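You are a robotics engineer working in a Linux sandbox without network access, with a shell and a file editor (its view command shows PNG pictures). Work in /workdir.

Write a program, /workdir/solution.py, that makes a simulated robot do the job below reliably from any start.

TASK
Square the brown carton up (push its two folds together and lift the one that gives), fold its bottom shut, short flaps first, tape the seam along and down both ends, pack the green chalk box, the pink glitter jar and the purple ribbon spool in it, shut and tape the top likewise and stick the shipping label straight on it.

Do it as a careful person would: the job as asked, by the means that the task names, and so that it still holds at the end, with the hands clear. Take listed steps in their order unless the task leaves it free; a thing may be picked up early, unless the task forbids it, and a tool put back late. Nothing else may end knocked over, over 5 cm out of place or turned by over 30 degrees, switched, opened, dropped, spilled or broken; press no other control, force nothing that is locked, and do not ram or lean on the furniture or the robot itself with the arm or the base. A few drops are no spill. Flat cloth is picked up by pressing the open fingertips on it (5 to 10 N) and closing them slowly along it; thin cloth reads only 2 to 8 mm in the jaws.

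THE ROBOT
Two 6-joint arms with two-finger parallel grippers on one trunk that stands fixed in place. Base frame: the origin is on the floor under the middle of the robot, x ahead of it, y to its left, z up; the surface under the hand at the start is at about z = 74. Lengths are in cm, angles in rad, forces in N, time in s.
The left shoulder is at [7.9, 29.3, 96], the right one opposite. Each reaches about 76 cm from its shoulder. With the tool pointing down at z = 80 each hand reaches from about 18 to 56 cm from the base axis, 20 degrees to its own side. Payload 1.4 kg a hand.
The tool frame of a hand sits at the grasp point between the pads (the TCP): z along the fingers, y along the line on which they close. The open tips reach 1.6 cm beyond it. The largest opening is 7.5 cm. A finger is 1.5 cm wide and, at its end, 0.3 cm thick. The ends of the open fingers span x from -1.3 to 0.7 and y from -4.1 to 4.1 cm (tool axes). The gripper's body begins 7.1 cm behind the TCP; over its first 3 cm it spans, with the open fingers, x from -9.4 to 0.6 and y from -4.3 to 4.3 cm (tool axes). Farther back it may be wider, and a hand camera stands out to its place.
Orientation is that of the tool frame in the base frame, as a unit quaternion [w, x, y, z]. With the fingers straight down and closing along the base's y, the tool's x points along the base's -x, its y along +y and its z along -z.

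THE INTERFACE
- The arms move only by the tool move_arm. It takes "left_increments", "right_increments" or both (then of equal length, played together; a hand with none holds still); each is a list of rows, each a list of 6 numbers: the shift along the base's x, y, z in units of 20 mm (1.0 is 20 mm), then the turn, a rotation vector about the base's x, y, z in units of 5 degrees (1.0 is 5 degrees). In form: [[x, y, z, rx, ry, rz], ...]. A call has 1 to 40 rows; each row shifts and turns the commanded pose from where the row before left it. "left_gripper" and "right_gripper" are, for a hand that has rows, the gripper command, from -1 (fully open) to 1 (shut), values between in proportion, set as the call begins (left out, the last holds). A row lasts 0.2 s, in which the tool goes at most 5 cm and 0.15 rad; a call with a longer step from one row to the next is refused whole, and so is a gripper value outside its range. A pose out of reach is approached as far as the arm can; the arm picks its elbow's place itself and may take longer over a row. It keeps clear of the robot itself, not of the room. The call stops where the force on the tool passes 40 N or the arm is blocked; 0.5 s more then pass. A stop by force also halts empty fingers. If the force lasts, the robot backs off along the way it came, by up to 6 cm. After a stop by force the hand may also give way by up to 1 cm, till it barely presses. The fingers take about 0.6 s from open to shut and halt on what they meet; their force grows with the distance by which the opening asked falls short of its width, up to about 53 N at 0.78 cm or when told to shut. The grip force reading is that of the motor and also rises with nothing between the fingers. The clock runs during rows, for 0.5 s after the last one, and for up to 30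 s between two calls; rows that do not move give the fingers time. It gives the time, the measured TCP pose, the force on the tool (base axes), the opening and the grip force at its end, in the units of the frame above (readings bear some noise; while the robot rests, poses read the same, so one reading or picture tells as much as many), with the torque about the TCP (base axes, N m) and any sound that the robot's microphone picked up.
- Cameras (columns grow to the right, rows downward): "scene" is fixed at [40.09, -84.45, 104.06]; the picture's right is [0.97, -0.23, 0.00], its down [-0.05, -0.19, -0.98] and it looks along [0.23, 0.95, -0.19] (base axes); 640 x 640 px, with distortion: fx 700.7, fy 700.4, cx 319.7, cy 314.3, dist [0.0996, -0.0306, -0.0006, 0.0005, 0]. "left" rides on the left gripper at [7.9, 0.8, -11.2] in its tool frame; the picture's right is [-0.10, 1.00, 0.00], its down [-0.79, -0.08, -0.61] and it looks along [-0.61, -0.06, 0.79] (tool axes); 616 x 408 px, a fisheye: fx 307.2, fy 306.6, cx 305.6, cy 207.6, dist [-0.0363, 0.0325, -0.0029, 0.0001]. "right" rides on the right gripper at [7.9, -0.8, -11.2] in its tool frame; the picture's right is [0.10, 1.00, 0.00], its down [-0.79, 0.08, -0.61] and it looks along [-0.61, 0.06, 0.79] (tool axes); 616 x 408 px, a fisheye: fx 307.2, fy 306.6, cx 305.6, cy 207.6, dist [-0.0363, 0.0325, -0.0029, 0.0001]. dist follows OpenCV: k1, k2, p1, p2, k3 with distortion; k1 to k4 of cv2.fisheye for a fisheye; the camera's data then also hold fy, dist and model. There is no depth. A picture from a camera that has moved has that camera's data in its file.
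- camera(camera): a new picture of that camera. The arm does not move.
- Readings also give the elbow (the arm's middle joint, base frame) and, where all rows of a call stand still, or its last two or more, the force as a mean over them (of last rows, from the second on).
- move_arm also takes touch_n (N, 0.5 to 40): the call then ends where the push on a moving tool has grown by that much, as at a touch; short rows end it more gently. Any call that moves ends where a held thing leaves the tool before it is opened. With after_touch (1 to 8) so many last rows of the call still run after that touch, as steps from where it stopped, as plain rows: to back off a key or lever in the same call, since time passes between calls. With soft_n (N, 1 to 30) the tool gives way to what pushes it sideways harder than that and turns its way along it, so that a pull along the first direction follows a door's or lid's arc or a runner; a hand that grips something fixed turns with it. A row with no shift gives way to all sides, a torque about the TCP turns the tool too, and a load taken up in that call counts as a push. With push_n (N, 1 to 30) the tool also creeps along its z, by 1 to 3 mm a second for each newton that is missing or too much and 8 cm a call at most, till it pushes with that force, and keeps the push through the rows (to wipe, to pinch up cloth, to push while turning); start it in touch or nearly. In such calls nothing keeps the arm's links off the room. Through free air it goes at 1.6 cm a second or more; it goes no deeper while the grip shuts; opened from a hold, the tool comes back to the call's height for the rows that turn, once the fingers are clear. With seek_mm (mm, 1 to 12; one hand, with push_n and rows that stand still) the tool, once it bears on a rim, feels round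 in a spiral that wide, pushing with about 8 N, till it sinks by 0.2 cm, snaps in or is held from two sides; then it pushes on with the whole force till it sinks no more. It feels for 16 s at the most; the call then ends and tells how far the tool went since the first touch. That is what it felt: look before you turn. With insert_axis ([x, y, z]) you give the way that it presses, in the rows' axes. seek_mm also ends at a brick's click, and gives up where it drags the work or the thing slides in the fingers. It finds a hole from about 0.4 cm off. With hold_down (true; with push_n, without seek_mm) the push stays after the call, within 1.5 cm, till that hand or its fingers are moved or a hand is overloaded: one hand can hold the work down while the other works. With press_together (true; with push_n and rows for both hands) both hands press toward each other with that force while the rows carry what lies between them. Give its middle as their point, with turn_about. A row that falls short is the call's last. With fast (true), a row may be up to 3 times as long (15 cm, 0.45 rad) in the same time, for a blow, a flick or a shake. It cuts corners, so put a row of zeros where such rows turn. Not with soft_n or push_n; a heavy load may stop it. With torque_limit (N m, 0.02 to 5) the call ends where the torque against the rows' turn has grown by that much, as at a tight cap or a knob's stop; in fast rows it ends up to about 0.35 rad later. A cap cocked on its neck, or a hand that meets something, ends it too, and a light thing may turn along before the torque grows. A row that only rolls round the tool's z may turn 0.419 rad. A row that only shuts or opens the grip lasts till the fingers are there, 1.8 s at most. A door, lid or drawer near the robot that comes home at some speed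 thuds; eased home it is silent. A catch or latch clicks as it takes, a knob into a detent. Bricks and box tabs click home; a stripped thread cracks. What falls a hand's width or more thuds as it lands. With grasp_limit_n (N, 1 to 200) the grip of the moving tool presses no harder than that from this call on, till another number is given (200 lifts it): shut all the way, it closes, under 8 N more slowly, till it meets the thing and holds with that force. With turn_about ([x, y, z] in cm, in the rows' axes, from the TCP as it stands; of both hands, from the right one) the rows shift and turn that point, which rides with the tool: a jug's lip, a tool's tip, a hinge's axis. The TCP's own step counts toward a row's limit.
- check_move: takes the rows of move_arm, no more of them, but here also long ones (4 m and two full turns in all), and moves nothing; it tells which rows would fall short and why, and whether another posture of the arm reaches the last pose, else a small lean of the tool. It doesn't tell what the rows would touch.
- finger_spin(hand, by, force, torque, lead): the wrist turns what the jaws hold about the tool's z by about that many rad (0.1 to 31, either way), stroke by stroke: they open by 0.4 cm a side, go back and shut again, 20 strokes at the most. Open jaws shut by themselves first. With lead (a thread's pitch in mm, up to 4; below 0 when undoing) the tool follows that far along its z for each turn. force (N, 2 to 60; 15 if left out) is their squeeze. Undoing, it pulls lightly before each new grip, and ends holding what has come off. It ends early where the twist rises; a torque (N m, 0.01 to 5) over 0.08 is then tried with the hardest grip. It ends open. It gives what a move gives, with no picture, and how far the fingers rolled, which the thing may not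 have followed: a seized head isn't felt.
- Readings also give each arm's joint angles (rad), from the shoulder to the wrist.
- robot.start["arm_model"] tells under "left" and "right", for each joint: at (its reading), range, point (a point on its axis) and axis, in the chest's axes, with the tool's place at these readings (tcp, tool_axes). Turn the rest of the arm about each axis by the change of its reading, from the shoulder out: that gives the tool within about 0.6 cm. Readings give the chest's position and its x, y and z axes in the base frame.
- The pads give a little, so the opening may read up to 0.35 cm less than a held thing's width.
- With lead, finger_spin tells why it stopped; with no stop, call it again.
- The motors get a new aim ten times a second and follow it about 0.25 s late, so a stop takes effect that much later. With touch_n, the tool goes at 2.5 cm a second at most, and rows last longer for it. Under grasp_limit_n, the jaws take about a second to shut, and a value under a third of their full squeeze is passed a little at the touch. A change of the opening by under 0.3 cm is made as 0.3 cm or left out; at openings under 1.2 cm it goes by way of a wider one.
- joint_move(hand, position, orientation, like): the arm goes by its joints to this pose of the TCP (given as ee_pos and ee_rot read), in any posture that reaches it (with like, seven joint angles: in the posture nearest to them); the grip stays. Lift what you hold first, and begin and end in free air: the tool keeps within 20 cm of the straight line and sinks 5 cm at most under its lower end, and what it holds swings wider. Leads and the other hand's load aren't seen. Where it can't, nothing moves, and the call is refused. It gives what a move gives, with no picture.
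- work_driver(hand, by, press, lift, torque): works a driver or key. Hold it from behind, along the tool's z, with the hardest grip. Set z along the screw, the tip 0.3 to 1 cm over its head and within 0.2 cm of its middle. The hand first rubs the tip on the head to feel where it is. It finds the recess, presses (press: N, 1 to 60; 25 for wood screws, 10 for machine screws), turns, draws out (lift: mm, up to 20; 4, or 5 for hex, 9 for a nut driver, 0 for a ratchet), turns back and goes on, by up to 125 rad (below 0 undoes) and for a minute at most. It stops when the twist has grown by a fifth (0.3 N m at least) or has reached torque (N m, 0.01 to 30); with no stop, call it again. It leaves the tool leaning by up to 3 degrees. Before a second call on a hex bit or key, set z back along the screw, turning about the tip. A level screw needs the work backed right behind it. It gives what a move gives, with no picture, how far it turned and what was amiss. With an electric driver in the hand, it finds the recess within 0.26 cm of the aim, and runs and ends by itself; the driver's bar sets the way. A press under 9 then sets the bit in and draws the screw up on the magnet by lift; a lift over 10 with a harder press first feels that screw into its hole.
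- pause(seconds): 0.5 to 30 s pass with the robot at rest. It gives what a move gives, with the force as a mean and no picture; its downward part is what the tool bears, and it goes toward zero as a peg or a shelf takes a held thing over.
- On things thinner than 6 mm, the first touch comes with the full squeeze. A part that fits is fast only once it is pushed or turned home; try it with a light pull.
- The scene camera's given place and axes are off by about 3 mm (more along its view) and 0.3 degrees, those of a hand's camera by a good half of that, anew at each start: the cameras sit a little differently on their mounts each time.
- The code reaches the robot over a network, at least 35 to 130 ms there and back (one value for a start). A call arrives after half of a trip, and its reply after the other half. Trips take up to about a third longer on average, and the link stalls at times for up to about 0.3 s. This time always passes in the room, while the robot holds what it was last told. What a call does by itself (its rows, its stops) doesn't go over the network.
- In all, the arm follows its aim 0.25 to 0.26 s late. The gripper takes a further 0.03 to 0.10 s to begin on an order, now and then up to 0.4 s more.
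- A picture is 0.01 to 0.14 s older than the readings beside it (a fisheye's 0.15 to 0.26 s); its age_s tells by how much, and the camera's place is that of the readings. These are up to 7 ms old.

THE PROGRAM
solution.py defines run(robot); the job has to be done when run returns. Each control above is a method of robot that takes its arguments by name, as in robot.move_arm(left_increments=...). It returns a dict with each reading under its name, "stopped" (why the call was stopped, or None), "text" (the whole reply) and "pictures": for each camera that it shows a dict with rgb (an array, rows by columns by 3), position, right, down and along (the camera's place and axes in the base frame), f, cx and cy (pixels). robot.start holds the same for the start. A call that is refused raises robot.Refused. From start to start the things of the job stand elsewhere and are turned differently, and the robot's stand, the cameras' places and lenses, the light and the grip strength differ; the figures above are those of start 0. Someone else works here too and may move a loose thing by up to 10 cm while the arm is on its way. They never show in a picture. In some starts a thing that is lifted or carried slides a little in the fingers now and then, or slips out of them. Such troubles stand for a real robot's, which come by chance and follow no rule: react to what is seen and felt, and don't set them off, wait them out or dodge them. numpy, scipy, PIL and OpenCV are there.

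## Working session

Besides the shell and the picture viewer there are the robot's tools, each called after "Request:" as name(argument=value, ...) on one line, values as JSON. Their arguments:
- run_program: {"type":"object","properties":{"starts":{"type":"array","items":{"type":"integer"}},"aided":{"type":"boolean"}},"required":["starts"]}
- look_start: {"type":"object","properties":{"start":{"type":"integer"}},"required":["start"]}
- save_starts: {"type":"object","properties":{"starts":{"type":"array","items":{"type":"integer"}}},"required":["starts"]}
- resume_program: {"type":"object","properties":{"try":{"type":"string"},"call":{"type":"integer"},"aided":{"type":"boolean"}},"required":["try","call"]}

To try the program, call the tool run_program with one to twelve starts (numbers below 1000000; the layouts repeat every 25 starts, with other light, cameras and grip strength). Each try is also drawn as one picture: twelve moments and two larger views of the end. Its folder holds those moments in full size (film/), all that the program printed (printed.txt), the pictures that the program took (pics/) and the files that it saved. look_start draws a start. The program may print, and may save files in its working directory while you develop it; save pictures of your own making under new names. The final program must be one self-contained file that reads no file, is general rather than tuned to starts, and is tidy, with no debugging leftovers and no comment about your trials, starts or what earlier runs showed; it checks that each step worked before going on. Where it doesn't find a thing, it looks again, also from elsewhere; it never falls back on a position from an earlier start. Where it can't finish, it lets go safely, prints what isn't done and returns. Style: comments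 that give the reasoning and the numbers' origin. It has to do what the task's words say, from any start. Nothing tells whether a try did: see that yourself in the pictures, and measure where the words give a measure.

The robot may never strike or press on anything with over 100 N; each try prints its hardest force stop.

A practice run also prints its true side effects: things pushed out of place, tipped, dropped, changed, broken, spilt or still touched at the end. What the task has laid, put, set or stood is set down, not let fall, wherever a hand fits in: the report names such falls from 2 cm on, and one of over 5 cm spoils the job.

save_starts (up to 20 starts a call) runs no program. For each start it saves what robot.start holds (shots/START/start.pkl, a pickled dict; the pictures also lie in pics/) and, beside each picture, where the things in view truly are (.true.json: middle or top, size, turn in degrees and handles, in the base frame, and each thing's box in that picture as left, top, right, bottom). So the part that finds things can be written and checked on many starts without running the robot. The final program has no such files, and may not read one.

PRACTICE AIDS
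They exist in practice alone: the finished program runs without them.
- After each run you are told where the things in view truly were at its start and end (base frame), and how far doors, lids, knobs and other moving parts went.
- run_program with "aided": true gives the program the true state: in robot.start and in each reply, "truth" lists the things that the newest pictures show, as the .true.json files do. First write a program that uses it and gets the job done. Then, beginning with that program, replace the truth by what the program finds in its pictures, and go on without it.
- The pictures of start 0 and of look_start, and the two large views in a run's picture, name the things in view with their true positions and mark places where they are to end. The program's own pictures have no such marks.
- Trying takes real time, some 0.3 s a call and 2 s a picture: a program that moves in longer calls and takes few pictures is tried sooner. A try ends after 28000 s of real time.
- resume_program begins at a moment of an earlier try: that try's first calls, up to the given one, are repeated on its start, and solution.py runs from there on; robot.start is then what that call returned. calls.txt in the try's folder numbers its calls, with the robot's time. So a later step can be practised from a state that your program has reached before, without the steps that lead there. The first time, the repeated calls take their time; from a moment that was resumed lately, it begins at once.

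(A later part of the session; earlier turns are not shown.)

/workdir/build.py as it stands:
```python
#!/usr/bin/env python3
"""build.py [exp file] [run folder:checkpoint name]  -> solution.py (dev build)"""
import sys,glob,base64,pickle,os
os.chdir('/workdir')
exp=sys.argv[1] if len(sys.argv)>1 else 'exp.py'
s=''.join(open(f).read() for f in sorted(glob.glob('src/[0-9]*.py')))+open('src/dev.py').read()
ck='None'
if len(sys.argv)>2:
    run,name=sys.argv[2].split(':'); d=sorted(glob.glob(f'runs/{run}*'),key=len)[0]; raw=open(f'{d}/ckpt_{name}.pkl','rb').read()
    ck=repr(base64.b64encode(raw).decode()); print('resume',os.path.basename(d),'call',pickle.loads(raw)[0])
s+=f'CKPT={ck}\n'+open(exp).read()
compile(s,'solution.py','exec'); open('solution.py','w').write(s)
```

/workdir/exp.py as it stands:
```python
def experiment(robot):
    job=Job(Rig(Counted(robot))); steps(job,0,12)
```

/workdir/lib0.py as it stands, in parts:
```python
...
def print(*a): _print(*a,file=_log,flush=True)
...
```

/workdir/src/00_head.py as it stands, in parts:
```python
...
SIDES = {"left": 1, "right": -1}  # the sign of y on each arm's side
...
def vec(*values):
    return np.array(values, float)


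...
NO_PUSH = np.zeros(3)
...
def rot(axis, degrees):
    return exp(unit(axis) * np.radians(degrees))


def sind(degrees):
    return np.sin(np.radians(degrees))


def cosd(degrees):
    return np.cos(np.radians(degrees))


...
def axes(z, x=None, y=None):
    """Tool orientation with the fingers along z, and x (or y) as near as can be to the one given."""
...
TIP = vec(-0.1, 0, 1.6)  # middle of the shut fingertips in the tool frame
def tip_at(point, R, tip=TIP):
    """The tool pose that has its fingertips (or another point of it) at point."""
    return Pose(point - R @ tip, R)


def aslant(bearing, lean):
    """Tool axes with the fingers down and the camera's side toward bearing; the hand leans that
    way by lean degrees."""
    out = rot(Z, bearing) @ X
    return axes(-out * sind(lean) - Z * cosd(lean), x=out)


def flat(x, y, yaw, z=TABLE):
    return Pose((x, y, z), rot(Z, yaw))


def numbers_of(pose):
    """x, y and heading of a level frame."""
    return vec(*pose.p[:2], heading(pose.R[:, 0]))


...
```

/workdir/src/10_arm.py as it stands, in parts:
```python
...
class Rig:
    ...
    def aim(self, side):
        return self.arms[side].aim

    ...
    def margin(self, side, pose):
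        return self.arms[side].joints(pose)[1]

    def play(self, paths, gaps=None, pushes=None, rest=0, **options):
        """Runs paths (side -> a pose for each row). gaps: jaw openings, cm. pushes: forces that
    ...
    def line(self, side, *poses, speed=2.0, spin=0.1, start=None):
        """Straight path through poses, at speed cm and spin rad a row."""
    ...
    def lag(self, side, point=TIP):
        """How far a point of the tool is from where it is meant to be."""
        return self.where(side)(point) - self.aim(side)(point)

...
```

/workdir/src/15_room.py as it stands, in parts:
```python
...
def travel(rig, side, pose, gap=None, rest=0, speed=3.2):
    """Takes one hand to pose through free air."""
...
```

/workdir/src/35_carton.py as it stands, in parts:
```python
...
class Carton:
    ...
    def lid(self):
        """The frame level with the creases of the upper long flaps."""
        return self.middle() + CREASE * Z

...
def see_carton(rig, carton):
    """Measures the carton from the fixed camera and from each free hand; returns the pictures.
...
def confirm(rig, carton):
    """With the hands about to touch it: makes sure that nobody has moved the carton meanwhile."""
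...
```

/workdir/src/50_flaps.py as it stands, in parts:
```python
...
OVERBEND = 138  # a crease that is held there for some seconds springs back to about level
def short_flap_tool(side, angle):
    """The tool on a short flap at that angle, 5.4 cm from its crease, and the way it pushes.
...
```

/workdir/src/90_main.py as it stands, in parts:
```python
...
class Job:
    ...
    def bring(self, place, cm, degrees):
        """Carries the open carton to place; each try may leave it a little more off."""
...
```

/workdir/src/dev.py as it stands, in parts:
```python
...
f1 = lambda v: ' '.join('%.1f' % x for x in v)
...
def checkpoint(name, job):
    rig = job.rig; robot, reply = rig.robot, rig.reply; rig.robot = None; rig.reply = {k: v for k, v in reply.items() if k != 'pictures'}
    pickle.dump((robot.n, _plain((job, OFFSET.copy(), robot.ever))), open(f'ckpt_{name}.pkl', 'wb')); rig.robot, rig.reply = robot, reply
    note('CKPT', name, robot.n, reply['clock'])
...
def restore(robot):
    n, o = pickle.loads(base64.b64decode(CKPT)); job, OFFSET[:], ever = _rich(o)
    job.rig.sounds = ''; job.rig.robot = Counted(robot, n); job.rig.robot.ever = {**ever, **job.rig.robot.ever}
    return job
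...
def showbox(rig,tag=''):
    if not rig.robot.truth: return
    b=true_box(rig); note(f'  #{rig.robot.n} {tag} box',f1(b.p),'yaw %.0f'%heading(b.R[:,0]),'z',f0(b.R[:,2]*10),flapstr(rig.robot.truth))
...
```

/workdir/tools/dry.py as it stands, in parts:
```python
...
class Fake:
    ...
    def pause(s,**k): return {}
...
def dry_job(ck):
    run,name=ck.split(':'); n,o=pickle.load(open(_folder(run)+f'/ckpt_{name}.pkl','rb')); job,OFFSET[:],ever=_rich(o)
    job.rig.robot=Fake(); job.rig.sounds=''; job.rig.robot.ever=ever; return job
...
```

```bash
cd /workdir && ls runs/082_start3/pics | grep scene | grep png | tr '\n' ' '; cat tools/mont.py tools/crop.py | head -30; rm -f view/a.png; python3 tools/mont.py view/a.png 3 0.8 runs/082_start3/pics/18[0-9]_scene.png runs/082_start3/pics/17[89]_scene.png runs/082_start3/film/08_400s.png 2>&1 | tail -2
```

```text
000_scene.png 004_scene.png 048_scene.png 139_scene.png 145_scene.png 156_scene.png 163_scene.png 187_scene.png 190_scene.png 203_scene.png 206_scene.png 234_scene.png 237_scene.png 247_scene.png 250_scene.png 277_scene.png 282_scene.png 298_scene.png 303_scene.png import sys, numpy as np
from PIL import Image, ImageDraw
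def mont(files, out, cols=3, scale=1.0, labels=None):
    ims=[Image.open(f).convert('RGB') if isinstance(f,str) else Image.fromarray(f) for f in files]
    ims=[i.resize((int(i.width*scale),int(i.height*scale)),Image.LANCZOS) for i in ims]
    w=max(i.width for i in ims); h=max(i.height for i in ims)
    rows=(len(ims)+cols-1)//cols
    M=Image.new('RGB',(w*cols,h*rows))
    for k,i in enumerate(ims):
        M.paste(i,((k%cols)*w,(k//cols)*h))
        t=labels[k] if labels else (files[k][-40:] if isinstance(files[k],str) else str(k))
        ImageDraw.Draw(M).text(((k%cols)*w+3,(k//cols)*h+3),t,fill=(255,255,0))
    M.save(out)
if __name__=='__main__':
    mont(sys.argv[4:],sys.argv[1],int(sys.argv[2]),float(sys.argv[3]))
import sys,cv2,numpy as np
# crop.py out cols scale x0,y0,x1,y1 files
out,cols,sc,box,*fs=sys.argv[1:]; cols=int(cols); x0,y0,x1,y1=map(int,box.split(','))
ims=[cv2.resize(cv2.imread(f)[y0:y1,x0:x1],None,fx=float(sc),fy=float(sc),interpolation=cv2.INTER_CUBIC) for f in fs]
ims+= [ims[0]*0]*(-len(ims)%cols)
cv2.imwrite(out,np.vstack([np.hstack(ims[i:i+cols]) for i in range(0,len(ims),cols)]))
    fp = builtins.open(filename, "rb")
FileNotFoundError: [Errno 2] No such file or directory: 'runs/082_start3/pics/17[89]_scene.png'
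```

```bash
cd /workdir && python3 tools/mont.py view/a.png 2 1.0 runs/082_start3/pics/190_scene.png runs/082_start3/film/08_400s.png runs/082_start3/pics/206_scene.png runs/082_start3/film/09_448s.png
```

```text
(no output)
```

View /workdir/view/a.png

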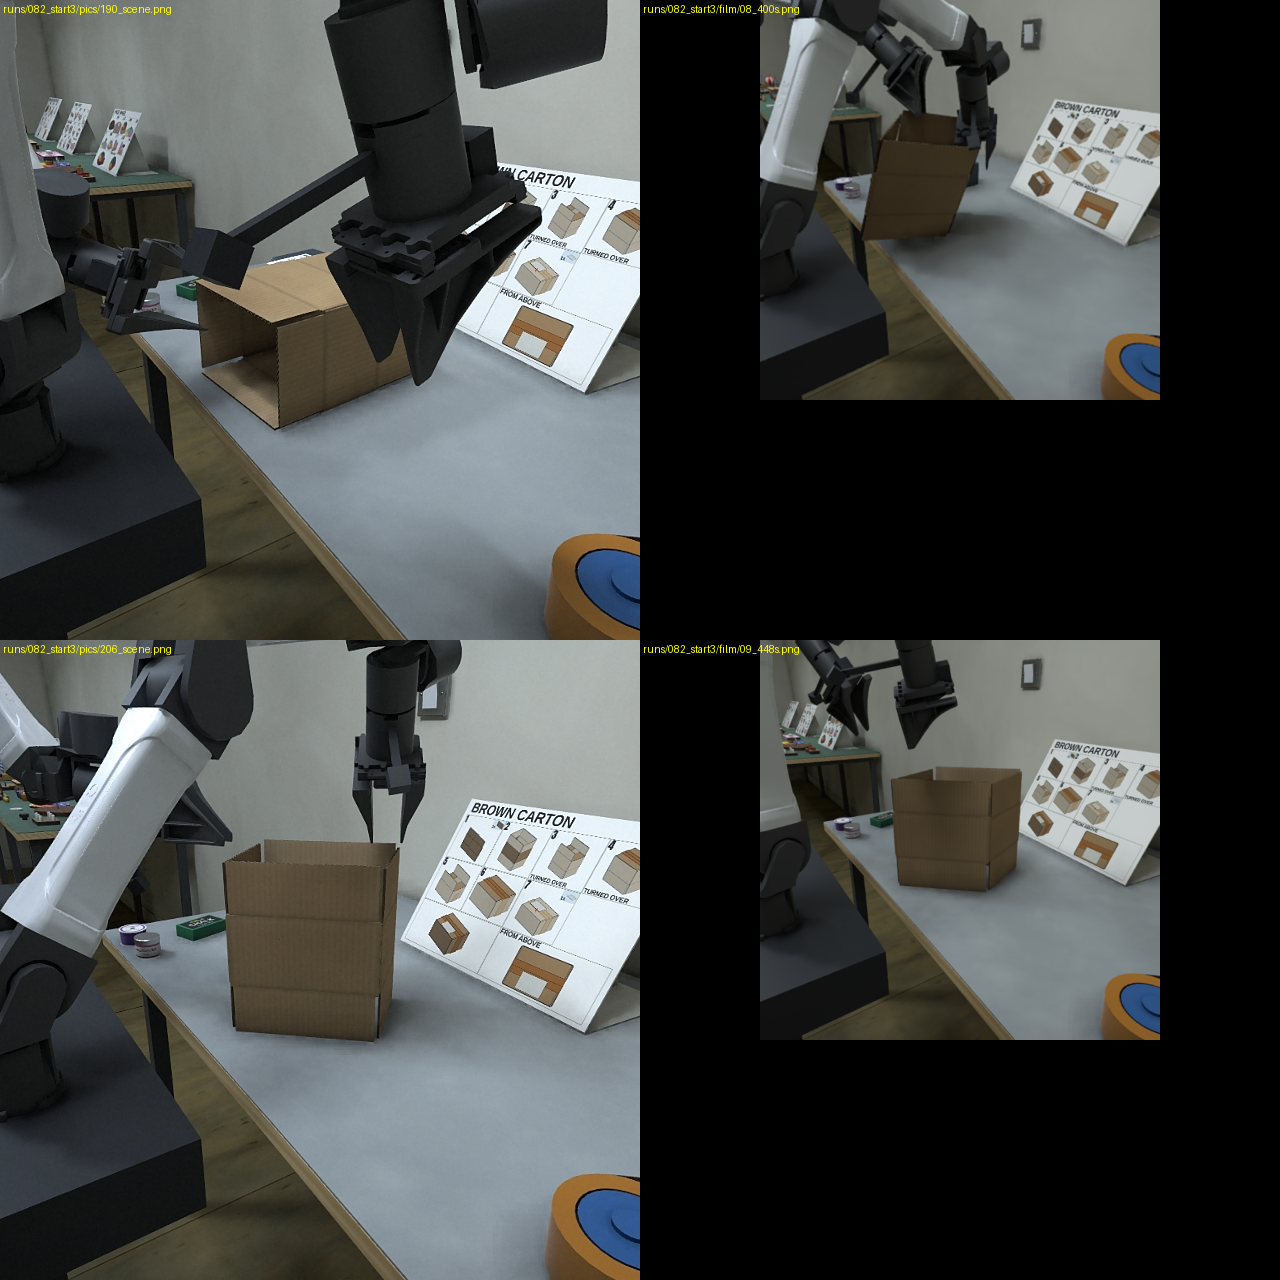

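```bash
cd /workdir && cat tools/dry.py | head -60; cat src/80_plan.py
```

```text
exec(open('/workdir/tools/dev.py').read())
class Fake:
    n=0; truth={}; ever={}
    def pause(s,**k): return {}
def _dry_send(self,told,gaps=None,**o):
    for s in told:
        a=self.arms[s]; a.read=a.joints(a.aim)[0]
        if gaps and gaps.get(s) is not None: self.reply[s+'_finger_gap']=max(gaps[s],GRIPGAP.get(s,0))
    self.robot.n+=1; ROWS[0]+=len(told[s])
GRIPGAP={}; ROWS=[0]
Rig.send=_dry_send
def _dry_play(self,paths,gaps=None,*a,**o):
    out=''
    for s,P in paths.items():
        m=min(self.arms[s].joints(p)[1] for p in P); d=clearances(self,s,(gaps or {}).get(s))
        D=np.min([d(inverse(s,p)[0]) for p in P[::2]+P[-1:]],0); names=['ahead','arm']+list({**FIXED,**self.room})
        bad=[f'{n}={v:.1f}' for n,v in zip(names,D) if v<DRY_MIN[0] and n not in DRY_IGNORE]
        if m<DRY_MIN[1] or bad: out+=f' {s[0]} m={m:.2f} '+' '.join(bad)
        F=np.asarray((o.get('pushes') or (a and a[0]) or {}).get(s,self.arms[s].push),float); q=inverse(s,P[-1])[0]; e=(self.arms[s].load(q,F)/STIFFNESS)[:4]
        if np.abs(e).max()>0.105: out+=f' {s[0]} e={np.round(e,2).tolist()}'
    if out:
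        import inspect; f=[x for x in inspect.stack()[1:7] if x.function not in('go','shift','grip','travel','_dry_play','rise')][0]
        print(f'  dry#{self.robot.n} {f.function}:{f.lineno}',out)
    return _play(self,paths,gaps,*a,**o)
DRY_MIN=[0.5,0.03]; DRY_IGNORE={'table'}
Rig.play=_dry_play
def _folder(run): return sorted(glob.glob(f'/workdir/runs/{run}*'),key=len)[0]
def dry_job(ck):
    run,name=ck.split(':'); n,o=pickle.load(open(_folder(run)+f'/ckpt_{name}.pkl','rb')); job,OFFSET[:],ever=_rich(o)
    job.rig.robot=Fake(); job.rig.sounds=''; job.rig.robot.ever=ever; return job
def old_rig(ck):
    run,name=ck.split(':'); n,o=pickle.load(open(_folder(run)+f'/ckpt_{name}.pkl','rb')); rig,S=_rich(o)
    rig.robot=Fake(); rig.things={}; rig.scene_error=Pose()
    for a in rig.arms.values(): a.holds=None
    return rig
def st(*a,**k): pass
note0=note
def note(*a):
    if not (a and (isinstance(a[0],dict) or str(a[0]).startswith("#"))): note0(*a)
true_box=lambda rig: Pose()
showpivots=showbox=checkpoint=dump_views=showgun=showitem=showlabel=showflat=angles_=compare=st
def surveyed(k,run='066'):
    rig=old_rig(f'{run}_start{k}:raw'); V,M=load_views(f'/workdir/runs/{run}_start{k}/survey.pkl',rig.arms); f=f'/tmp/cal2_{run}_{k}.pkl'
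    if os.path.exists(f):
        errs,poses,c,rig.scene_error=_rich(pickle.load(open(f,'rb')))
        for a,e in zip(rig.arms.values(),errs): a.error=e
        for v,p in zip(V,poses): v.pose=p
        put(rig,'flat carton',c)
    else:
        assert calibrated(rig,M['carton'],V); pickle.dump(_plain(([a.error for a in rig.arms.values()],[v.pose for v in V],rig.things['flat carton'],rig.scene_error)),open(f,'wb'))
    return rig,V,M['truth']
TRUE={**NAMES,'gun':'blue tape gun','feeder':'shipping label'}
def true_pose(T,n):
    if n=='flat carton': return true_flat(T)
    t=T.get(TRUE.get(n))
    if t is None: return None
    p=flat(*t['centre'][:2],t['yaw']+90*(n=='feeder'))
    return p@Pose((14.15,-5.05,0)) if n=='gun' else p
def topdown(rig,swept=None,marks=(),S=5,zmax=90):
    im=np.full((80*S,150*S,3),255,np.uint8); px=lambda p:(int((60-p[1])*S),int((90-p[0])*S))


# ---------------------------------------------------------------- where to work
# Each stage needs both arms in certain poses round the carton. Its place is chosen so that these
# are in easy reach and clear of the feeder and the leaflet; loose things in the way are moved.

def dots(block):
    """A block as points, for measuring its distance from other blocks."""
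    pose, half = block
    points = np.array(list(product(*[np.linspace(-h, h, int(h / 2) + 2) for h in half])))
    return np.column_stack([pose(points), np.zeros(len(points))])


def on_table(rig, points):
    """How far the outermost of the points is inside the table's edges."""
    return (TABLE_HALF - np.abs(rig.things["table"].inv()(points)[:, :2])).min()


def judge(rig, tools, solids):
    """For tools (side, pose, the hand's balls) and solid blocks: how well they fit in, as for ease
    but less a little for each loose thing in the way, and the balls that they take up."""
    margin = 10 * min(rig.margin(side, pose) for side, pose, _ in tools)
    if margin < 0:
        return margin - 9, None
    arms = np.vstack([arm_balls(side, inverse(side, pose)[0], hand)[:-4] for side, pose, hand in tools])
    swept = np.vstack([arms, *map(dots, solids)])
    room = min(from_trunk(arms), *(to_block(swept, *rig.room[name]) for name in ("feeder", "leaflet")))
    crowd = sum(to_block(swept, *rig.room[name]) < 1.5 for name in ("gun", *ITEMS) if name in rig.room)
    return min(margin, room / 2, 1.2) - 0.08 * crowd, swept


def choose(what, options):
    """options: (score, balls, place). The best place and its balls."""
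    score, swept, place = max(options, key=lambda option: option[0], default=(0, None, None))
    if swept is None:
        raise Trouble(f"there is no room to {what}")
    note("  place to", what, numbers_of(place), score)  # DEV
    return place, swept


def work_needs(place, sealed):
    """What shutting the bottom and turning the carton over takes, or, once that is sealed, the top and the label."""
    hand, carton = hand_balls(4), Carton(place)
    carton.lying, carton.sealed = False, sealed
    lid, with_gun = carton.lid(), np.vstack([hand, placed(WORK_GRIP.inv(), GUN_BALLS)])
    left = [*(long_flap_tool(g, angle) for g in (1, -1) for angle in (0, 76)), BRACE, holding_tool(0, 34), holding_tool(7.5, 34)]
    tools = [("left", lid @ pose, hand) for pose in left]
    tools += [(side, lid @ short_flap_tool(side, angle)[0], hand) for side in SIDES for angle in (0, OVERBEND)]
    tools += [("right", lid @ gun_tool(*at), with_gun) for at in ((-15, TAIL, -10), (-AT_WALL, 1, -10), (AT_WALL, TAIL, 55), (15, 3, 27))]
    if sealed:
        tools += [("left", lid @ pinched(x, LABEL_Y, 1) @ label_grip(0), hand) for x in (3, 8)] + [("right", lid @ thumb(3.5, 0), hand)]
    else:
        for carton.lying in (False, True):
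            tools += [(side, pose @ pivot_grip(side, out), hand) for side in SIDES for pose in turning_way(carton, place)[::3] for out in (0, 3)]
    return tools, [(place + 9 * Z, vec(HALF[0], HALF[1] if sealed else 12, 9))]


def choose_work(rig, sealed):
    """The seam points at the left arm, at about 137 degrees: only then do gun and left hand pass each other."""
    options, best = [], vec(50, -14.5) if sealed else vec(46.5, -13)
    for dx, dy, yaw in product(np.arange(-4, 4.1, 1), np.arange(-6, 6.1, 1.5), (134, 137, 140)):
        place = flat(*best + (dx, dy), yaw)
        score, swept = judge(rig, *work_needs(place, sealed))
        overhang = max(0, 0.5 - on_table(rig, place(cuboid(-HALF, HALF))))
        options.append((score - 0.3 * overhang - 0.03 * np.hypot(dx, dy) - 0.02 * abs(yaw - 137), swept, place))
    return choose("fold and tape", options)


def choose_packing(rig, works):
    options, hand = [], hand_balls(6)
    for x, y, yaw in product(range(36, 52, 2), range(-12, 5, 2), range(30, 80, 10)):
        place = flat(x, y, yaw)
        tools = [("left", place @ pose + h * Z, hand) for pose in PACKED.values() for h in (0, 11)]
        if min(rig.margin(*tool[:2]) for tool in tools) > 0:
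            way = [work.toward(place, t) for work in works for t in (0.33, 0.67, 1)]
            tools += [("right", max((pose @ grip for grip in flap_grips(HALF[2] + CREASE)[::5]), key=lambda tool: rig.margin("right", tool)), hand)
                      for pose in way[:4]]
            score, swept = judge(rig, tools, [(pose + 8.7 * Z, vec(*HALF[:2], 8.7)) for pose in way[:5]])
            overhang = max(0, 2.5 - on_table(rig, place(cuboid(-HALF, HALF) / 2)))
            options.append((score - 0.3 * overhang - 0.01 * np.hypot(x - 42, y + 4) - 0.003 * abs(yaw - 50), swept, place))
    return choose("pack", options)


def squaring_needs(place):
    tools = [("left", place @ fold_tool("left", FOLD + out, up), hand_balls(0)) for out, up in ((0, 0), (4, 1), (8, 10))]
    tools += [("right", place @ rising_fold(angle), hand_balls(3)) for angle in (-1, 45, 90, 125)]
    return tools, [block_at("flat carton", place), (place @ Pose((12, 0, 11)), vec(14, 12.1, 3.5))]


def choose_squaring(rig, work):
    """The raised fold must be on the robot's right; the less the carton has to be slid, the better."""
    now, options = rig.things["flat carton"], []
    for place in [now] + [flat(*n) for n in product(range(42, 56, 3), range(-31, -6, 3), (numbers_of(now)[2], *range(70, 126, 11)))]:
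        tools, solids = squaring_needs(place)
        if on_table(rig, place(np.array([X, -X]) * (FOLD + 1))) > 2 and place.R[1, 0] > 0.8:
            score, swept = judge(rig, tools, solids + [block_at("flat carton", pose) for pose in sliding_way(now, place)[1:-1]])
            shift, turn = np.linalg.norm(place.p - now.p), np.linalg.norm(log(place.R @ now.R.T))
            options.append((score - 0.01 * shift - 0.1 * turn - 0.1 * (shift > 1) - 0.1 * (turn > 0.01), swept, place))
    # Of these the best from which the carton can be stood up.
    fit_for = []
    for score, swept, place in sorted(options, key=lambda option: -option[0]):
        if swept is None or score < max([option[0] for option in fit_for], default=-9):
            break
        way = standing_way(rig, place @ Pose((6.8, 0, HALF[1])), work)
        if way:
            stand_score, more = judge(rig, [(way[0], pose, hand_balls(6)) for pose in way[1][::4]], [])
            fit_for.append((score + min(0, stand_score - 0.5), swept if more is None else np.vstack([swept, more]), place))
    return choose("square the carton", fit_for)


def gun_places(rig, swept, grips):
    """Options, as for choose, to lay the gun clear of swept where it can be taken in those grips."""
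    for x, y, yaw in product(range(38, 62, 3), range(-70, -42, 3), range(0, 100, 12)):
        place = flat(x, y, yaw) @ Pose(-BLOCKS["gun"][0].p * (1, 1, 0))
        score, more = judge(rig, [("right", place @ grip + h * Z, hand_balls(6)) for grip in grips for h in (0, 5)], [block_at("gun", place)])
        if more is not None:
            support = on_table(rig, place(np.array([(0, 0, 0), (-10.5, 11.7, 0), (-21, 3.4, 0)]))) - 1
            score = min(score, to_block(swept, *block_at("gun", place)) / 2, support)
            yield score - 0.005 * np.linalg.norm(place.p - rig.things["gun"].p), more, place


def clear_item(rig, name, swept, needed):
    """Moves a thing till its place has the best grade to be had, which must be the needed one at least:
    1 if the left hand reaches it, 2 if it is also clear of swept, 3 if it can be packed from there."""
    def grade(pose, least=0):
        clear = to_block(swept, *block_at(name, pose)) > 1.5
        if clear and handiest(rig, "left", name, pose, PACKING_LEANS)[0] > 0.6:
            return 3
        return 1 + clear if least <= 1 + clear and handiest(rig, "left", name, pose, MOVING_LEANS)[0] > 0.3 else 0

    def places(side, grip, least):
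        # The table's near left corner is filled first: there may be little room.
        corner = rig.things["table"]((6 - TABLE_HALF[0], TABLE_HALF[1] - 6, 0))
        others = [block for other, block in rig.room.items() if other != name]
        for x, y in sorted(product(range(24, 62, 2), range(-24, 46, 2)), key=lambda at: np.hypot(at[0] - max(corner[0], 32), at[1] - min(corner[1], 32))):
            spot = vec(x, y, TABLE + 1.5, ITEMS[name][1] / 2)[None]
            if on_table(rig, spot[:, :3]) > 4 and (least < 2 or to_balls(swept, spot) > 2) and min(to_block(spot, *block) for block in others) > 3:
                for pose in (flat(x, y, yaw) for yaw in range(0, 360, 20)):
                    if (grip_ease(rig, side, name, pose @ grip) > 0.6 and grade(pose, least) >= least
                            and min(to_block(dots(block_at(name, pose)), *block) for block in others) > 2):
                        yield pose

    def better(side, grip):
        return next((place for least in range(3, grade(rig.things[name]), -1) for place in places(side, grip, least)), None)

    for _ in range(4):
        side = "left" if grade(rig.things[name]) else "right"
        if not better(side, handiest(rig, side, name, rig.things[name], MOVING_LEANS)[1]):
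            break
        grip = take_item(rig, side, name, MOVING_LEANS)
        place = better(side, grip) or rig.things[name]
        note("  moves", name, side, numbers_of(rig.things[name]), numbers_of(place), grade(place))  # DEV
        set_down(rig, side, place)
    if grade(rig.things[name]) < needed:
        raise Trouble(f"found no place for the {name}")
```

```bash
cd /workdir && cat > /tmp/t1.py <<'E'
exec(open('/workdir/tools/dry.py').read())
job=dry_job('082_start3:4'); rig=job.rig
def left_tool(angle,lean,s,gap=3.5):
    inward=-X; along,normal=inward*sind(angle)+Z*cosd(angle),inward*cosd(angle)-Z*sind(angle)
    point=-10.17*inward-0.4*Z+5.4*along-0.2*normal
    R=axes(-X*sind(lean)-Z*cosd(lean),x=s*Y)
    return tip_at(point,R,vec(0.2,np.sign(R[0,1])*gap/2,1.6))
for sealed in (0,1):
  for w in (job.works[sealed], flat(49,-19,137) if not sealed else flat(52,-20,137), flat(44,-8,137)):
    c=Carton(w); c.lying=False; c.sealed=sealed; lid=c.lid(); print('sealed',sealed,numbers_of(w))
    for s in (1,-1):
        for a,up in ((0,4),(0,0),(45,0),(90,0),(138,0)):
            ok=[l for l in range(0,70,4) if rig.margin('left',lid@(left_tool(a,l,s)+up*Z))>0.12]
            print('  s',s,'a',a,up,ok[:1],ok[-1:],end='')
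        print()
E
python3 /tmp/t1.py
```

```text
sealed 0 [ 46.5 -13.  137. ]
  s 1 a 0 4 [20] [68]  s 1 a 0 0 [16] [68]  s 1 a 45 0 [20] [68]  s 1 a 90 0 [20] [68]  s 1 a 138 0 [12] [68]
  s -1 a 0 4 [20] [68]  s -1 a 0 0 [16] [68]  s -1 a 45 0 [20] [68]  s -1 a 90 0 [20] [68]  s -1 a 138 0 [16] [68]
sealed 0 [ 49. -19. 137.]
  s 1 a 0 4 [32] [68]  s 1 a 0 0 [28] [68]  s 1 a 45 0 [32] [68]  s 1 a 90 0 [32] [68]  s 1 a 138 0 [24] [68]
  s -1 a 0 4 [32] [68]  s -1 a 0 0 [28] [68]  s -1 a 45 0 [32] [68]  s -1 a 90 0 [32] [68]  s -1 a 138 0 [28] [68]
sealed 0 [ 44.  -8. 137.]
  s 1 a 0 4 [16] [68]  s 1 a 0 0 [12] [68]  s 1 a 45 0 [12] [68]  s 1 a 90 0 [12] [68]  s 1 a 138 0 [4] [68]
  s -1 a 0 4 [16] [68]  s -1 a 0 0 [12] [68]  s -1 a 45 0 [12] [68]  s -1 a 90 0 [12] [68]  s -1 a 138 0 [4] [68]
sealed 1 [ 50. -16. 137.]
  s 1 a 0 4 [20] [68]  s 1 a 0 0 [16] [68]  s 1 a 45 0 [24] [68]  s 1 a 90 0 [24] [68]  s 1 a 138 0 [20] [68]
  s -1 a 0 4 [20] [68]  s -1 a 0 0 [16] [68]  s -1 a 45 0 [24] [68]  s -1 a 90 0 [24] [68]  s -1 a 138 0 [20] [68]
sealed 1 [ 52. -20. 137.]
  s 1 a 0 4 [28] [68]  s 1 a 0 0 [24] [68]  s 1 a 45 0 [32] [68]  s 1 a 90 0 [32] [68]  s 1 a 138 0 [28] [68]
  s -1 a 0 4 [28] [68]  s -1 a 0 0 [28] [68]  s -1 a 45 0 [32] [68]  s -1 a 90 0 [36] [68]  s -1 a 138 0 [28] [68]
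sealed 1 [ 44.  -8. 137.]
  s 1 a 0 4 [8] [68]  s 1 a 0 0 [0] [68]  s 1 a 45 0 [4] [68]  s 1 a 90 0 [4] [68]  s 1 a 138 0 [0] [68]
  s -1 a 0 4 [8] [68]  s -1 a 0 0 [0] [68]  s -1 a 45 0 [4] [68]  s -1 a 90 0 [4] [68]  s -1 a 138 0 [0] [68]
```

```bash
cd /workdir && cat > /tmp/foldlib.py <<'E'
def tool_v(side, angle, mode):
    pose, normal = short_flap_tool(side, angle)
    if side == 'right' or mode == 'old': return pose, normal
    point = pose(TIP); along = -X * sind(angle) + Z * cosd(angle)
    if mode == 'yaw':
        R = rot(along, 15) @ pose.R
        tip = max((vec(-0.1, g * 1.7, 1.6) for g in (1, -1)), key=lambda t: (R @ t) @ normal)
        return tip_at(point, R, tip), normal
    if mode == 'pad':
        R = aslant(0, np.interp(angle, (0, 45, 105, 150), (40, 36, 34, 25))) @ rot(Z, np.interp(angle, (45, 120), (90, 20)))
        tip = min((vec(0.2, g * 1.5, 1.6) for g in (1, -1)), key=lambda t: (R @ t)[2])
        return tip_at(point, R, tip), normal
def fold_v(rig, carton, mode, goals=(9, 25, 45, 70, 105, OVERBEND)):
    lid = carton.lid()
    def at(side, angle, out=0.0, up=0.0):
        return lid @ (tool_v(side, angle, mode)[0] + vec(SIDES[side] * out, 0, up))
    for side, gap in (("left", 3.0), ("right", 3.5)):
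        travel(rig, side, at(side, 0, 1.2, 4), gap=gap)
    confirm(rig, carton)
    rig.play({side: rig.line(side, at(side, 0, 1.2), at(side, 0), speed=0.8) for side in SIDES})
    showbox(rig, 'touch')
    now, forces = 0, dict.fromkeys(SIDES, 3.0)
    for goal in goals:
        normals = {side: lid.R @ short_flap_tool(side, goal)[1] for side in SIDES}
        for _ in range(3 if goal < OVERBEND else 2):
            angles = np.linspace(now, goal, max(3, int((goal - now) / 5)) + 1)[1:]
            rig.play({side: [at(side, angle) for angle in angles] for side in SIDES}, pushes={side: forces[side] * normals[side] for side in SIDES})
            now, behind = goal, {side: -rig.lag(side) @ normals[side] for side in SIDES}
            for side in SIDES:
                forces[side] = np.clip(forces[side] + np.clip(1.2 * behind[side], -1.5, 2), 1, 10)
            showbox(rig, f'{goal} behind {f1(behind.values())} F {f1(forces.values())} lagy {f1([rig.lag(s)@lid.R[:,1] for s in SIDES])}')
            if max(behind.values()) < 1.2:
                break
    if now == OVERBEND:
        carton.flaps[:2] = 90
        rig.robot.pause(seconds=8)
    rig.play({side: [at(side, angle) for angle in np.linspace(now - 8, 85 if now > 100 else -8, 7)] for side in SIDES}, pushes=dict.fromkeys(SIDES, NO_PUSH))
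    rig.play({side: rig.line(side, rig.aim(side) + (3 * Z - 5 * rig.aim(side).R[:, 2])) for side in SIDES})
E
cat /tmp/foldlib.py > exp.py; cat >> exp.py <<'E'
def experiment(robot):
    job=restore(robot); rig=job.rig
    fold_v(rig, job.carton, 'old', (9,25,45))
    see_carton(rig, job.carton)
    checkpoint('sheared', job)
E
./build.py exp.py 082_start3:4
```

```text
resume 082_start3 call 176
```

Request:
resume_program(try="082_start3", call=176, aided=true)

```text
start 3: the program ran to its end; ended at 394 s after 14 calls; force stops 0; side effects: none; picture: runs/083_start3/film.png
truly, at the start (base frame, cm): brown carton middle [41.6, -13.3, 74.2], turned -56.0 degrees; green chalk box middle [45.4, 30.8, 75.2], turned 19.0 degrees; brown carton inside top [37.9, -15.9, 81.3], turned -56.0 degrees; pink glitter jar middle [52.0, 6.7, 75.8], turned -33.0 degrees; purple ribbon spool middle [39.3, 5.1, 75.4], turned -56.0 degrees; shipping label middle [60.6, 17.9, 81.5], turned -83.0 degrees; brown carton left bottom flap middle [33.1, -15.5, 74.8], turned to 0.0 degrees (shut 90.0, open 0.0); brown carton front bottom flap middle [34.5, -18.2, 74.2], turned to 0.0 degrees (shut 90.0, open 0.0); brown carton left wall middle [39.9, -10.9, 74.8], turned to 2.0 degrees (shut 90.0, open 0.0); brown carton left top flap middle [46.7, -6.2, 74.8], turned to 0.0 degrees (shut 90.0, open 0.0); brown carton back bottom flap middle [42.4, -29.8, 75.1], turned to 0.0 degrees (shut 90.0, open 0.0); brown carton front top flap middle [48.7, -8.5, 74.2], turned to 0.0 degrees (shut 90.0, open 0.0); brown carton back wall middle [49.5, -24.9, 75.1], turned to 178.0 degrees (shut 90.0, open 0.0); brown carton right bottom flap middle [44.4, -32.0, 74.4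], turned to -0.0 degrees (shut 90.0, open 0.0); brown carton right wall middle [51.2, -27.4, 74.4], turned to 2.0 degrees (shut 90.0, open 0.0); brown carton back top flap middle [56.6, -20.0, 75.1], turned to 0.0 degrees (shut 90.0, open 0.0)
truly, at the end (base frame, cm): brown carton middle [38.4, -19.7, 86.1], turned -16.0 degrees; green chalk box middle [45.4, 30.8, 75.2], turned 19.0 degrees; pink glitter jar middle [32.6, 25.0, 75.8], turned -32.0 degrees; purple ribbon spool middle [32.3, 32.9, 75.4], turned -16.0 degrees; shipping label middle [60.6, 17.9, 81.5], turned -83.0 degrees; brown carton front bottom flap middle [38.4, -19.8, 94.8], turned to -1.4 degrees (shut 90.0, open 0.0); brown carton left bottom flap middle [32.7, -10.8, 94.4], turned to 1.3 degrees (shut 90.0, open 0.0); brown carton back bottom flap middle [46.5, -7.3, 94.8], turned to -7.0 degrees (shut 90.0, open 0.0); brown carton right bottom flap middle [52.0, -16.5, 94.4], turned to 1.6 degrees (shut 90.0, open 0.0); brown carton left wall middle [32.6, -10.8, 86.1], turned to 72.0 degrees (shut 90.0, open 0.0); brown carton back wall middle [46.4, -7.7, 86.1], turned to 108.0 degrees (shut 90.0, open 0.0); brown carton right wall middle [52.1, -16.6, 86.1], turned to 72.0 degrees (shut 90.0, open 0.0); brown carton front top flap middle [38.4, -19.7, 77.5], turned to 0.3 degrees (shut 90.0, open 0.0); brown carton left top flap middle [32.6, -10.8, 77.9], turned to -0.0 degrees (shut 90.0, open 0.0); brown carton back top flap middle [46.4, -7.7, 77.5], turned to 0.2 degrees (shut 90.0, open 0.0); brown carton right top flap middle [52.1, -16.6, 77.9], turned to -0.0 degrees (shut 90.0, open 0.0)
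truly, parts that move: brown carton left bottom flap turns from 90 (shut) to 0 (open) degrees: 0 at the start, 0 to 11.7 on the way, 1.3 at the end; brown carton front bottom flap turns from 90 (shut) to 0 (open) degrees: 0 at the start, -2.7 to 0.1 on the way, -1.4 at the end; brown carton left wall turns from 90 (shut) to 0 (open) degrees: 2 at the start, 2 to 133 on the way, 72 at the end; brown carton left top flap turns from 90 (shut) to 0 (open) degrees: 0 at the start, 0 to 0 on the way, -0 at the end; brown carton back bottom flap turns from 90 (shut) to 0 (open) degrees: 0 at the start, -17.6 to 0.2 on the way, -7 at the end; brown carton front top flap turns from 90 (shut) to 0 (open) degrees: 0 at the start, 0 to 3.6 on the way, 0.3 at the end; brown carton back wall turns from 90 (shut) to 0 (open) degrees: 178 at the start, 47 to 178 on the way, 108 at the end; brown carton right bottom flap turns from 90 (shut) to 0 (open) degrees: -0 at the start, -0 to 12.6 on the way, 1.6 at the end
```

```bash
cd /workdir && cat tools/last.sh; tools/last.sh
```

```text
#!/bin/bash
# prints the log of the newest run(s)
for d in $(ls -d /workdir/runs/* | sort | tail -${1:-1}); do echo $d; cat $d/log.txt; done
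/workdir/runs/083_start3
  confirm [0.  0.1 0.1] 0.98 0.97
  #180 touch box 45.9 -12.6 86.2 yaw 139 z (0 0 -10) wall 84.6 B 0,0,0,-4 T 0,0,2,-
  #181 9 behind -0.1 -0.3 F 2.9 2.7 lagy 0.4 0.0 box 45.4 -12.4 86.1 yaw 139 z (0 0 -10) wall 86.1 B 8,8,0,-4 T 0,0,1,-
  #182 25 behind -0.1 0.8 F 2.8 3.6 lagy 0.2 -0.2 box 44.1 -14.6 86.1 yaw 155 z (0 0 -10) wall 70.0 B 12,13,-2,-5 T 0,0,-,0
  #183 45 behind -0.4 0.5 F 2.3 4.2 lagy 0.7 -0.5 box 42.2 -14.8 86.1 yaw 168 z (0 0 -10) wall 48.7 B 7,12,-3,-7 T 0,0,-,0
  #190 SEE 42.6 -14.1 163.4 S sh 19 (0 5 -5 0) q 0.94 | err 0.3 0.3 0.0 0 wall 72.0 B 1,2,-1,-7 T 0,0,0,0
CKPT sheared 190 393.8
```

```bash
cd /workdir && cat /tmp/foldlib.py > exp.py; cat >> exp.py <<'E'
def experiment(robot):
    job=restore(robot); rig=job.rig
    fold_v(rig, job.carton, 'pad')
    see_carton(rig, job.carton)
E
./build.py exp.py 082_start3:4
```

```text
resume 082_start3 call 176
```

Request:
resume_program(try="082_start3", call=176, aided=true)

```text
start 3: the program ran to its end; ended at 406 s after 18 calls; force stops 0; side effects: none; picture: runs/084_start3/film.png
truly, at the start (base frame, cm): brown carton middle [41.6, -13.3, 74.2], turned -56.0 degrees; green chalk box middle [45.4, 30.8, 75.2], turned 19.0 degrees; brown carton inside top [37.9, -15.9, 81.3], turned -56.0 degrees; pink glitter jar middle [52.0, 6.7, 75.8], turned -33.0 degrees; purple ribbon spool middle [39.3, 5.1, 75.4], turned -56.0 degrees; shipping label middle [60.6, 17.9, 81.5], turned -83.0 degrees; brown carton left bottom flap middle [33.1, -15.5, 74.8], turned to 0.0 degrees (shut 90.0, open 0.0); brown carton front bottom flap middle [34.5, -18.2, 74.2], turned to 0.0 degrees (shut 90.0, open 0.0); brown carton left wall middle [39.9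, -10.9, 74.8], turned to 2.0 degrees (shut 90.0, open 0.0); brown carton left top flap middle [46.7, -6.2, 74.8], turned to 0.0 degrees (shut 90.0, open 0.0); brown carton back bottom flap middle [42.4, -29.8, 75.1], turned to 0.0 degrees (shut 90.0, open 0.0); brown carton front top flap middle [48.7, -8.5, 74.2], turned to 0.0 degrees (shut 90.0, open 0.0); brown carton back wall middle [49.5, -24.9, 75.1], turned to 178.0 degrees (shut 90.0, open 0.0); brown carton right bottom flap middle [44.4, -32.0, 74.4], turned to -0.0 degrees (shut 90.0, open 0.0); brown carton right wall middle [51.2, -27.4, 74.4], turned to 2.0 degrees (shut 90.0, open 0.0); brown carton back top flap middle [56.6, -20.0, 75.1], turned to 0.0 degrees (shut 90.0, open 0.0)
truly, at the end (base frame, cm): brown carton middle [40.7, -17.1, 86.1], turned -42.0 degrees; green chalk box middle [45.4, 30.8, 75.2], turned 19.0 degrees; brown carton inside top [45.5, -11.7, 90.6], turned -42.0 degrees; pink glitter jar middle [32.6, 25.0, 75.8], turned -32.0 degrees; purple ribbon spool middle [32.3, 32.9, 75.4], turned -16.0 degrees; shipping label middle [60.6, 17.9, 81.5], turned -83.0 degrees; brown carton front bottom flap middle [40.6, -17.2, 94.8], turned to -1.5 degrees (shut 90.0, open 0.0); brown carton left bottom flap middle [40.6, -7.6, 90.3], turned to 97.6 degrees (shut 90.0, open 0.0); brown carton back bottom flap middle [51.0, -6.5, 94.8], turned to -5.8 degrees (shut 90.0, open 0.0); brown carton left wall middle [38.1, -5.2, 86.1], turned to 87.2 degrees (shut 90.0, open 0.0); brown carton right bottom flap middle [50.8, -16.2, 90.3], turned to 98.8 degrees (shut 90.0, open 0.0); brown carton right wall middle [53.3, -18.7, 86.1], turned to 87.2 degrees (shut 90.0, open 0.0);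 brown carton back wall middle [50.7, -6.8, 86.1], turned to 92.8 degrees (shut 90.0, open 0.0); brown carton front top flap middle [40.8, -17.0, 77.5], turned to 1.1 degrees (shut 90.0, open 0.0); brown carton left top flap middle [38.1, -5.2, 77.9], turned to -0.0 degrees (shut 90.0, open 0.0); brown carton right top flap middle [53.3, -18.7, 77.9], turned to -0.0 degrees (shut 90.0, open 0.0)
truly, parts that move: brown carton left bottom flap turns from 90 (shut) to 0 (open) degrees: 0 at the start, 0 to 147.7 on the way, 97.6 at the end; brown carton front bottom flap turns from 90 (shut) to 0 (open) degrees: 0 at the start, -2.4 to 0.1 on the way, -1.5 at the end; brown carton left wall turns from 90 (shut) to 0 (open) degrees: 2 at the start, 2 to 87.3 on the way, 87.2 at the end; brown carton left top flap turns from 90 (shut) to 0 (open) degrees: 0 at the start, 0 to 0 on the way, -0 at the end; brown carton back bottom flap turns from 90 (shut) to 0 (open) degrees: 0 at the start, -5.8 to 0 on the way, -5.8 at the end; brown carton front top flap turns from 90 (shut) to 0 (open) degrees: 0 at the start, 0 to 1.8 on the way, 1.1 at the end; brown carton back wall turns from 90 (shut) to 0 (open) degrees: 178 at the start, 92.7 to 178 on the way, 92.8 at the end; brown carton right bottom flap turns from 90 (shut) to 0 (open) degrees: -0 at the start, -0 to 153.6 on the way, 98.8 at the end
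```

```bash
cd /workdir && tools/last.sh
```

```text
/workdir/runs/084_start3
  confirm [-0.   0.1  0.1] 0.98 0.97
  #180 touch box 45.9 -12.6 86.1 yaw 138 z (0 0 -10) wall 84.5 B 0,0,0,-4 T 0,0,2,0
  #181 9 behind -0.3 -0.2 F 2.7 2.8 lagy 0.4 -0.1 box 45.6 -12.5 86.1 yaw 139 z (0 0 -10) wall 84.4 B 10,9,0,-4 T 0,0,1,0
  #182 25 behind 0.2 0.7 F 2.9 3.7 lagy 0.5 -0.1 box 45.6 -12.5 86.1 yaw 139 z (0 0 -10) wall 84.4 B 20,14,0,-4 T 0,0,1,0
  #183 45 behind 0.2 1.2 F 3.2 5.1 lagy 0.2 -0.2 box 45.7 -12.5 86.1 yaw 139 z (0 0 -10) wall 84.4 B 38,29,-1,-4 T 0,0,1,0
  #184 70 behind 0.4 0.1 F 3.7 5.2 lagy 0.2 -0.2 box 45.8 -12.6 86.1 yaw 139 z (0 0 -10) wall 85.7 B 61,70,-2,-5 T 0,0,1,0
  #185 105 behind -0.3 -0.5 F 3.3 4.6 lagy -0.3 0.1 box 45.9 -12.7 86.1 yaw 138 z (0 0 -10) wall 87.3 B 119,114,-2,-6 T 0,0,1,0
  #186 138 behind 0.4 -1.0 F 3.8 3.4 lagy -0.2 0.2 box 45.8 -12.8 86.1 yaw 139 z (0 0 -10) wall 86.7 B 148,153,-2,-6 T 0,0,2,-1
  #194 SEE 45.9 -12.1 136.3 S sh 0 (90 90 -5 0) q 0.95 | err -0.1 0.6 0.0 2 wall 87.2 B 98,99,-2,-6 T 0,0,1,-
```

```bash
cd /workdir && cat /tmp/foldlib.py > exp.py; cat >> exp.py <<'E'
def experiment(robot):
    job=restore(robot); rig=job.rig
    job.bring(job.works[0],1.8,4)
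    fold_v(rig, job.carton, 'pad')
    see_carton(rig, job.carton)
E
./build.py exp.py 083_start3:sheared
```

```text
resume 083_start3 call 190
```

Request:
resume_program(try="083_start3", call=190, aided=true)

```text
start 3: the program ran to its end; ended at 440 s after 25 calls; force stops 0; side effects: prize carton left bottom is still touched; prize carton right bottom is still touched; picture: runs/085_start3/film.png
truly, at the start (base frame, cm): brown carton middle [41.6, -13.3, 74.2], turned -56.0 degrees; green chalk box middle [45.4, 30.8, 75.2], turned 19.0 degrees; brown carton inside top [37.9, -15.9, 81.3], turned -56.0 degrees; pink glitter jar middle [52.0, 6.7, 75.8], turned -33.0 degrees; purple ribbon spool middle [39.3, 5.1, 75.4], turned -56.0 degrees; shipping label middle [60.6, 17.9, 81.5], turned -83.0 degrees; brown carton left bottom flap middle [33.1, -15.5, 74.8], turned to 0.0 degrees (shut 90.0, open 0.0); brown carton front bottom flap middle [34.5, -18.2, 74.2], turned to 0.0 degrees (shut 90.0, open 0.0); brown carton left wall middle [39.9, -10.9, 74.8], turned to 2.0 degrees (shut 90.0, open 0.0); brown carton left top flap middle [46.7, -6.2, 74.8], turned to 0.0 degrees (shut 90.0, open 0.0); brown carton back bottom flap middle [42.4, -29.8, 75.1], turned to 0.0 degrees (shut 90.0, open 0.0); brown carton front top flap middle [48.7, -8.5, 74.2], turned to 0.0 degrees (shut 90.0, open 0.0); brown carton back wall middle [49.5, -24.9, 75.1], turned to 178.0 degrees (shut 90.0, open 0.0); brown carton right bottom flap middle [44.4, -32.0, 74.4], turned to -0.0 degrees (shut 90.0, open 0.0); brown carton right wall middle [51.2, -27.4, 74.4], turned to 2.0 degrees (shut 90.0, open 0.0); brown carton back top flap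 middle [56.6, -20.0, 75.1], turned to 0.0 degrees (shut 90.0, open 0.0)
truly, at the end (base frame, cm): brown carton middle [47.9, -21.1, 86.1], turned -23.0 degrees; green chalk box middle [45.4, 30.8, 75.2], turned 19.0 degrees; pink glitter jar middle [32.6, 25.0, 75.8], turned -32.0 degrees; purple ribbon spool middle [32.3, 32.9, 75.4], turned -16.0 degrees; shipping label middle [60.6, 17.9, 81.5], turned -83.0 degrees; brown carton left bottom flap middle [42.3, -10.8, 94.2], turned to 20.8 degrees (shut 90.0, open 0.0); brown carton right bottom flap middle [56.7, -17.2, 91.8], turned to 73.3 degrees (shut 90.0, open 0.0); brown carton front bottom flap middle [47.9, -21.2, 94.8], turned to -1.2 degrees (shut 90.0, open 0.0); brown carton back bottom flap middle [53.3, -7.3, 94.8], turned to -7.0 degrees (shut 90.0, open 0.0); brown carton left wall middle [41.1, -10.4, 86.1], turned to 91.8 degrees (shut 90.0, open 0.0); brown carton right wall middle [59.9, -18.4, 86.1], turned to 91.8 degrees (shut 90.0, open 0.0); brown carton back wall middle [53.1, -7.7, 86.1], turned to 88.2 degrees (shut 90.0, open 0.0); brown carton right top flap middle [59.9, -18.4, 77.9], turned to -0.0 degrees (shut 90.0, open 0.0); brown carton front top flap middle [47.9, -21.0, 77.5], turned to 0.9 degrees (shut 90.0, open 0.0); brown carton back top flap middle [53.1, -7.7, 77.5], turned to -0.6 degrees (shut 90.0, open 0.0); brown carton left top flap middle [41.1, -10.4, 77.9], turned to -0.0 degrees (shut 90.0, open 0.0)
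truly, parts that move: brown carton left bottom flap turns from 90 (shut) to 0 (open) degrees: 0 at the start, 0 to 29.1 on the way, 20.8 at the end; brown carton front bottom flap turns from 90 (shut) to 0 (open) degrees: 0 at the start, -3.9 to 0.7 on the way, -1.2 at the end; brown carton left wall turns from 90 (shut) to 0 (open) degrees: 2 at the start, 2 to 93.3 on the way, 91.8 at the end; brown carton left top flap turns from 90 (shut) to 0 (open) degrees: 0 at the start, 0 to 0 on the way, -0 at the end; brown carton back bottom flap turns from 90 (shut) to 0 (open) degrees: 0 at the start, -7.1 to 0 on the way, -7 at the end; brown carton front top flap turns from 90 (shut) to 0 (open) degrees: 0 at the start, 0 to 1.6 on the way, 0.9 at the end; brown carton back wall turns from 90 (shut) to 0 (open) degrees: 178 at the start, 86.7 to 178 on the way, 88.2 at the end; brown carton right bottom flap turns from 90 (shut) to 0 (open) degrees: -0 at the start, -0 to 77.5 on the way, 73.3 at the end
```

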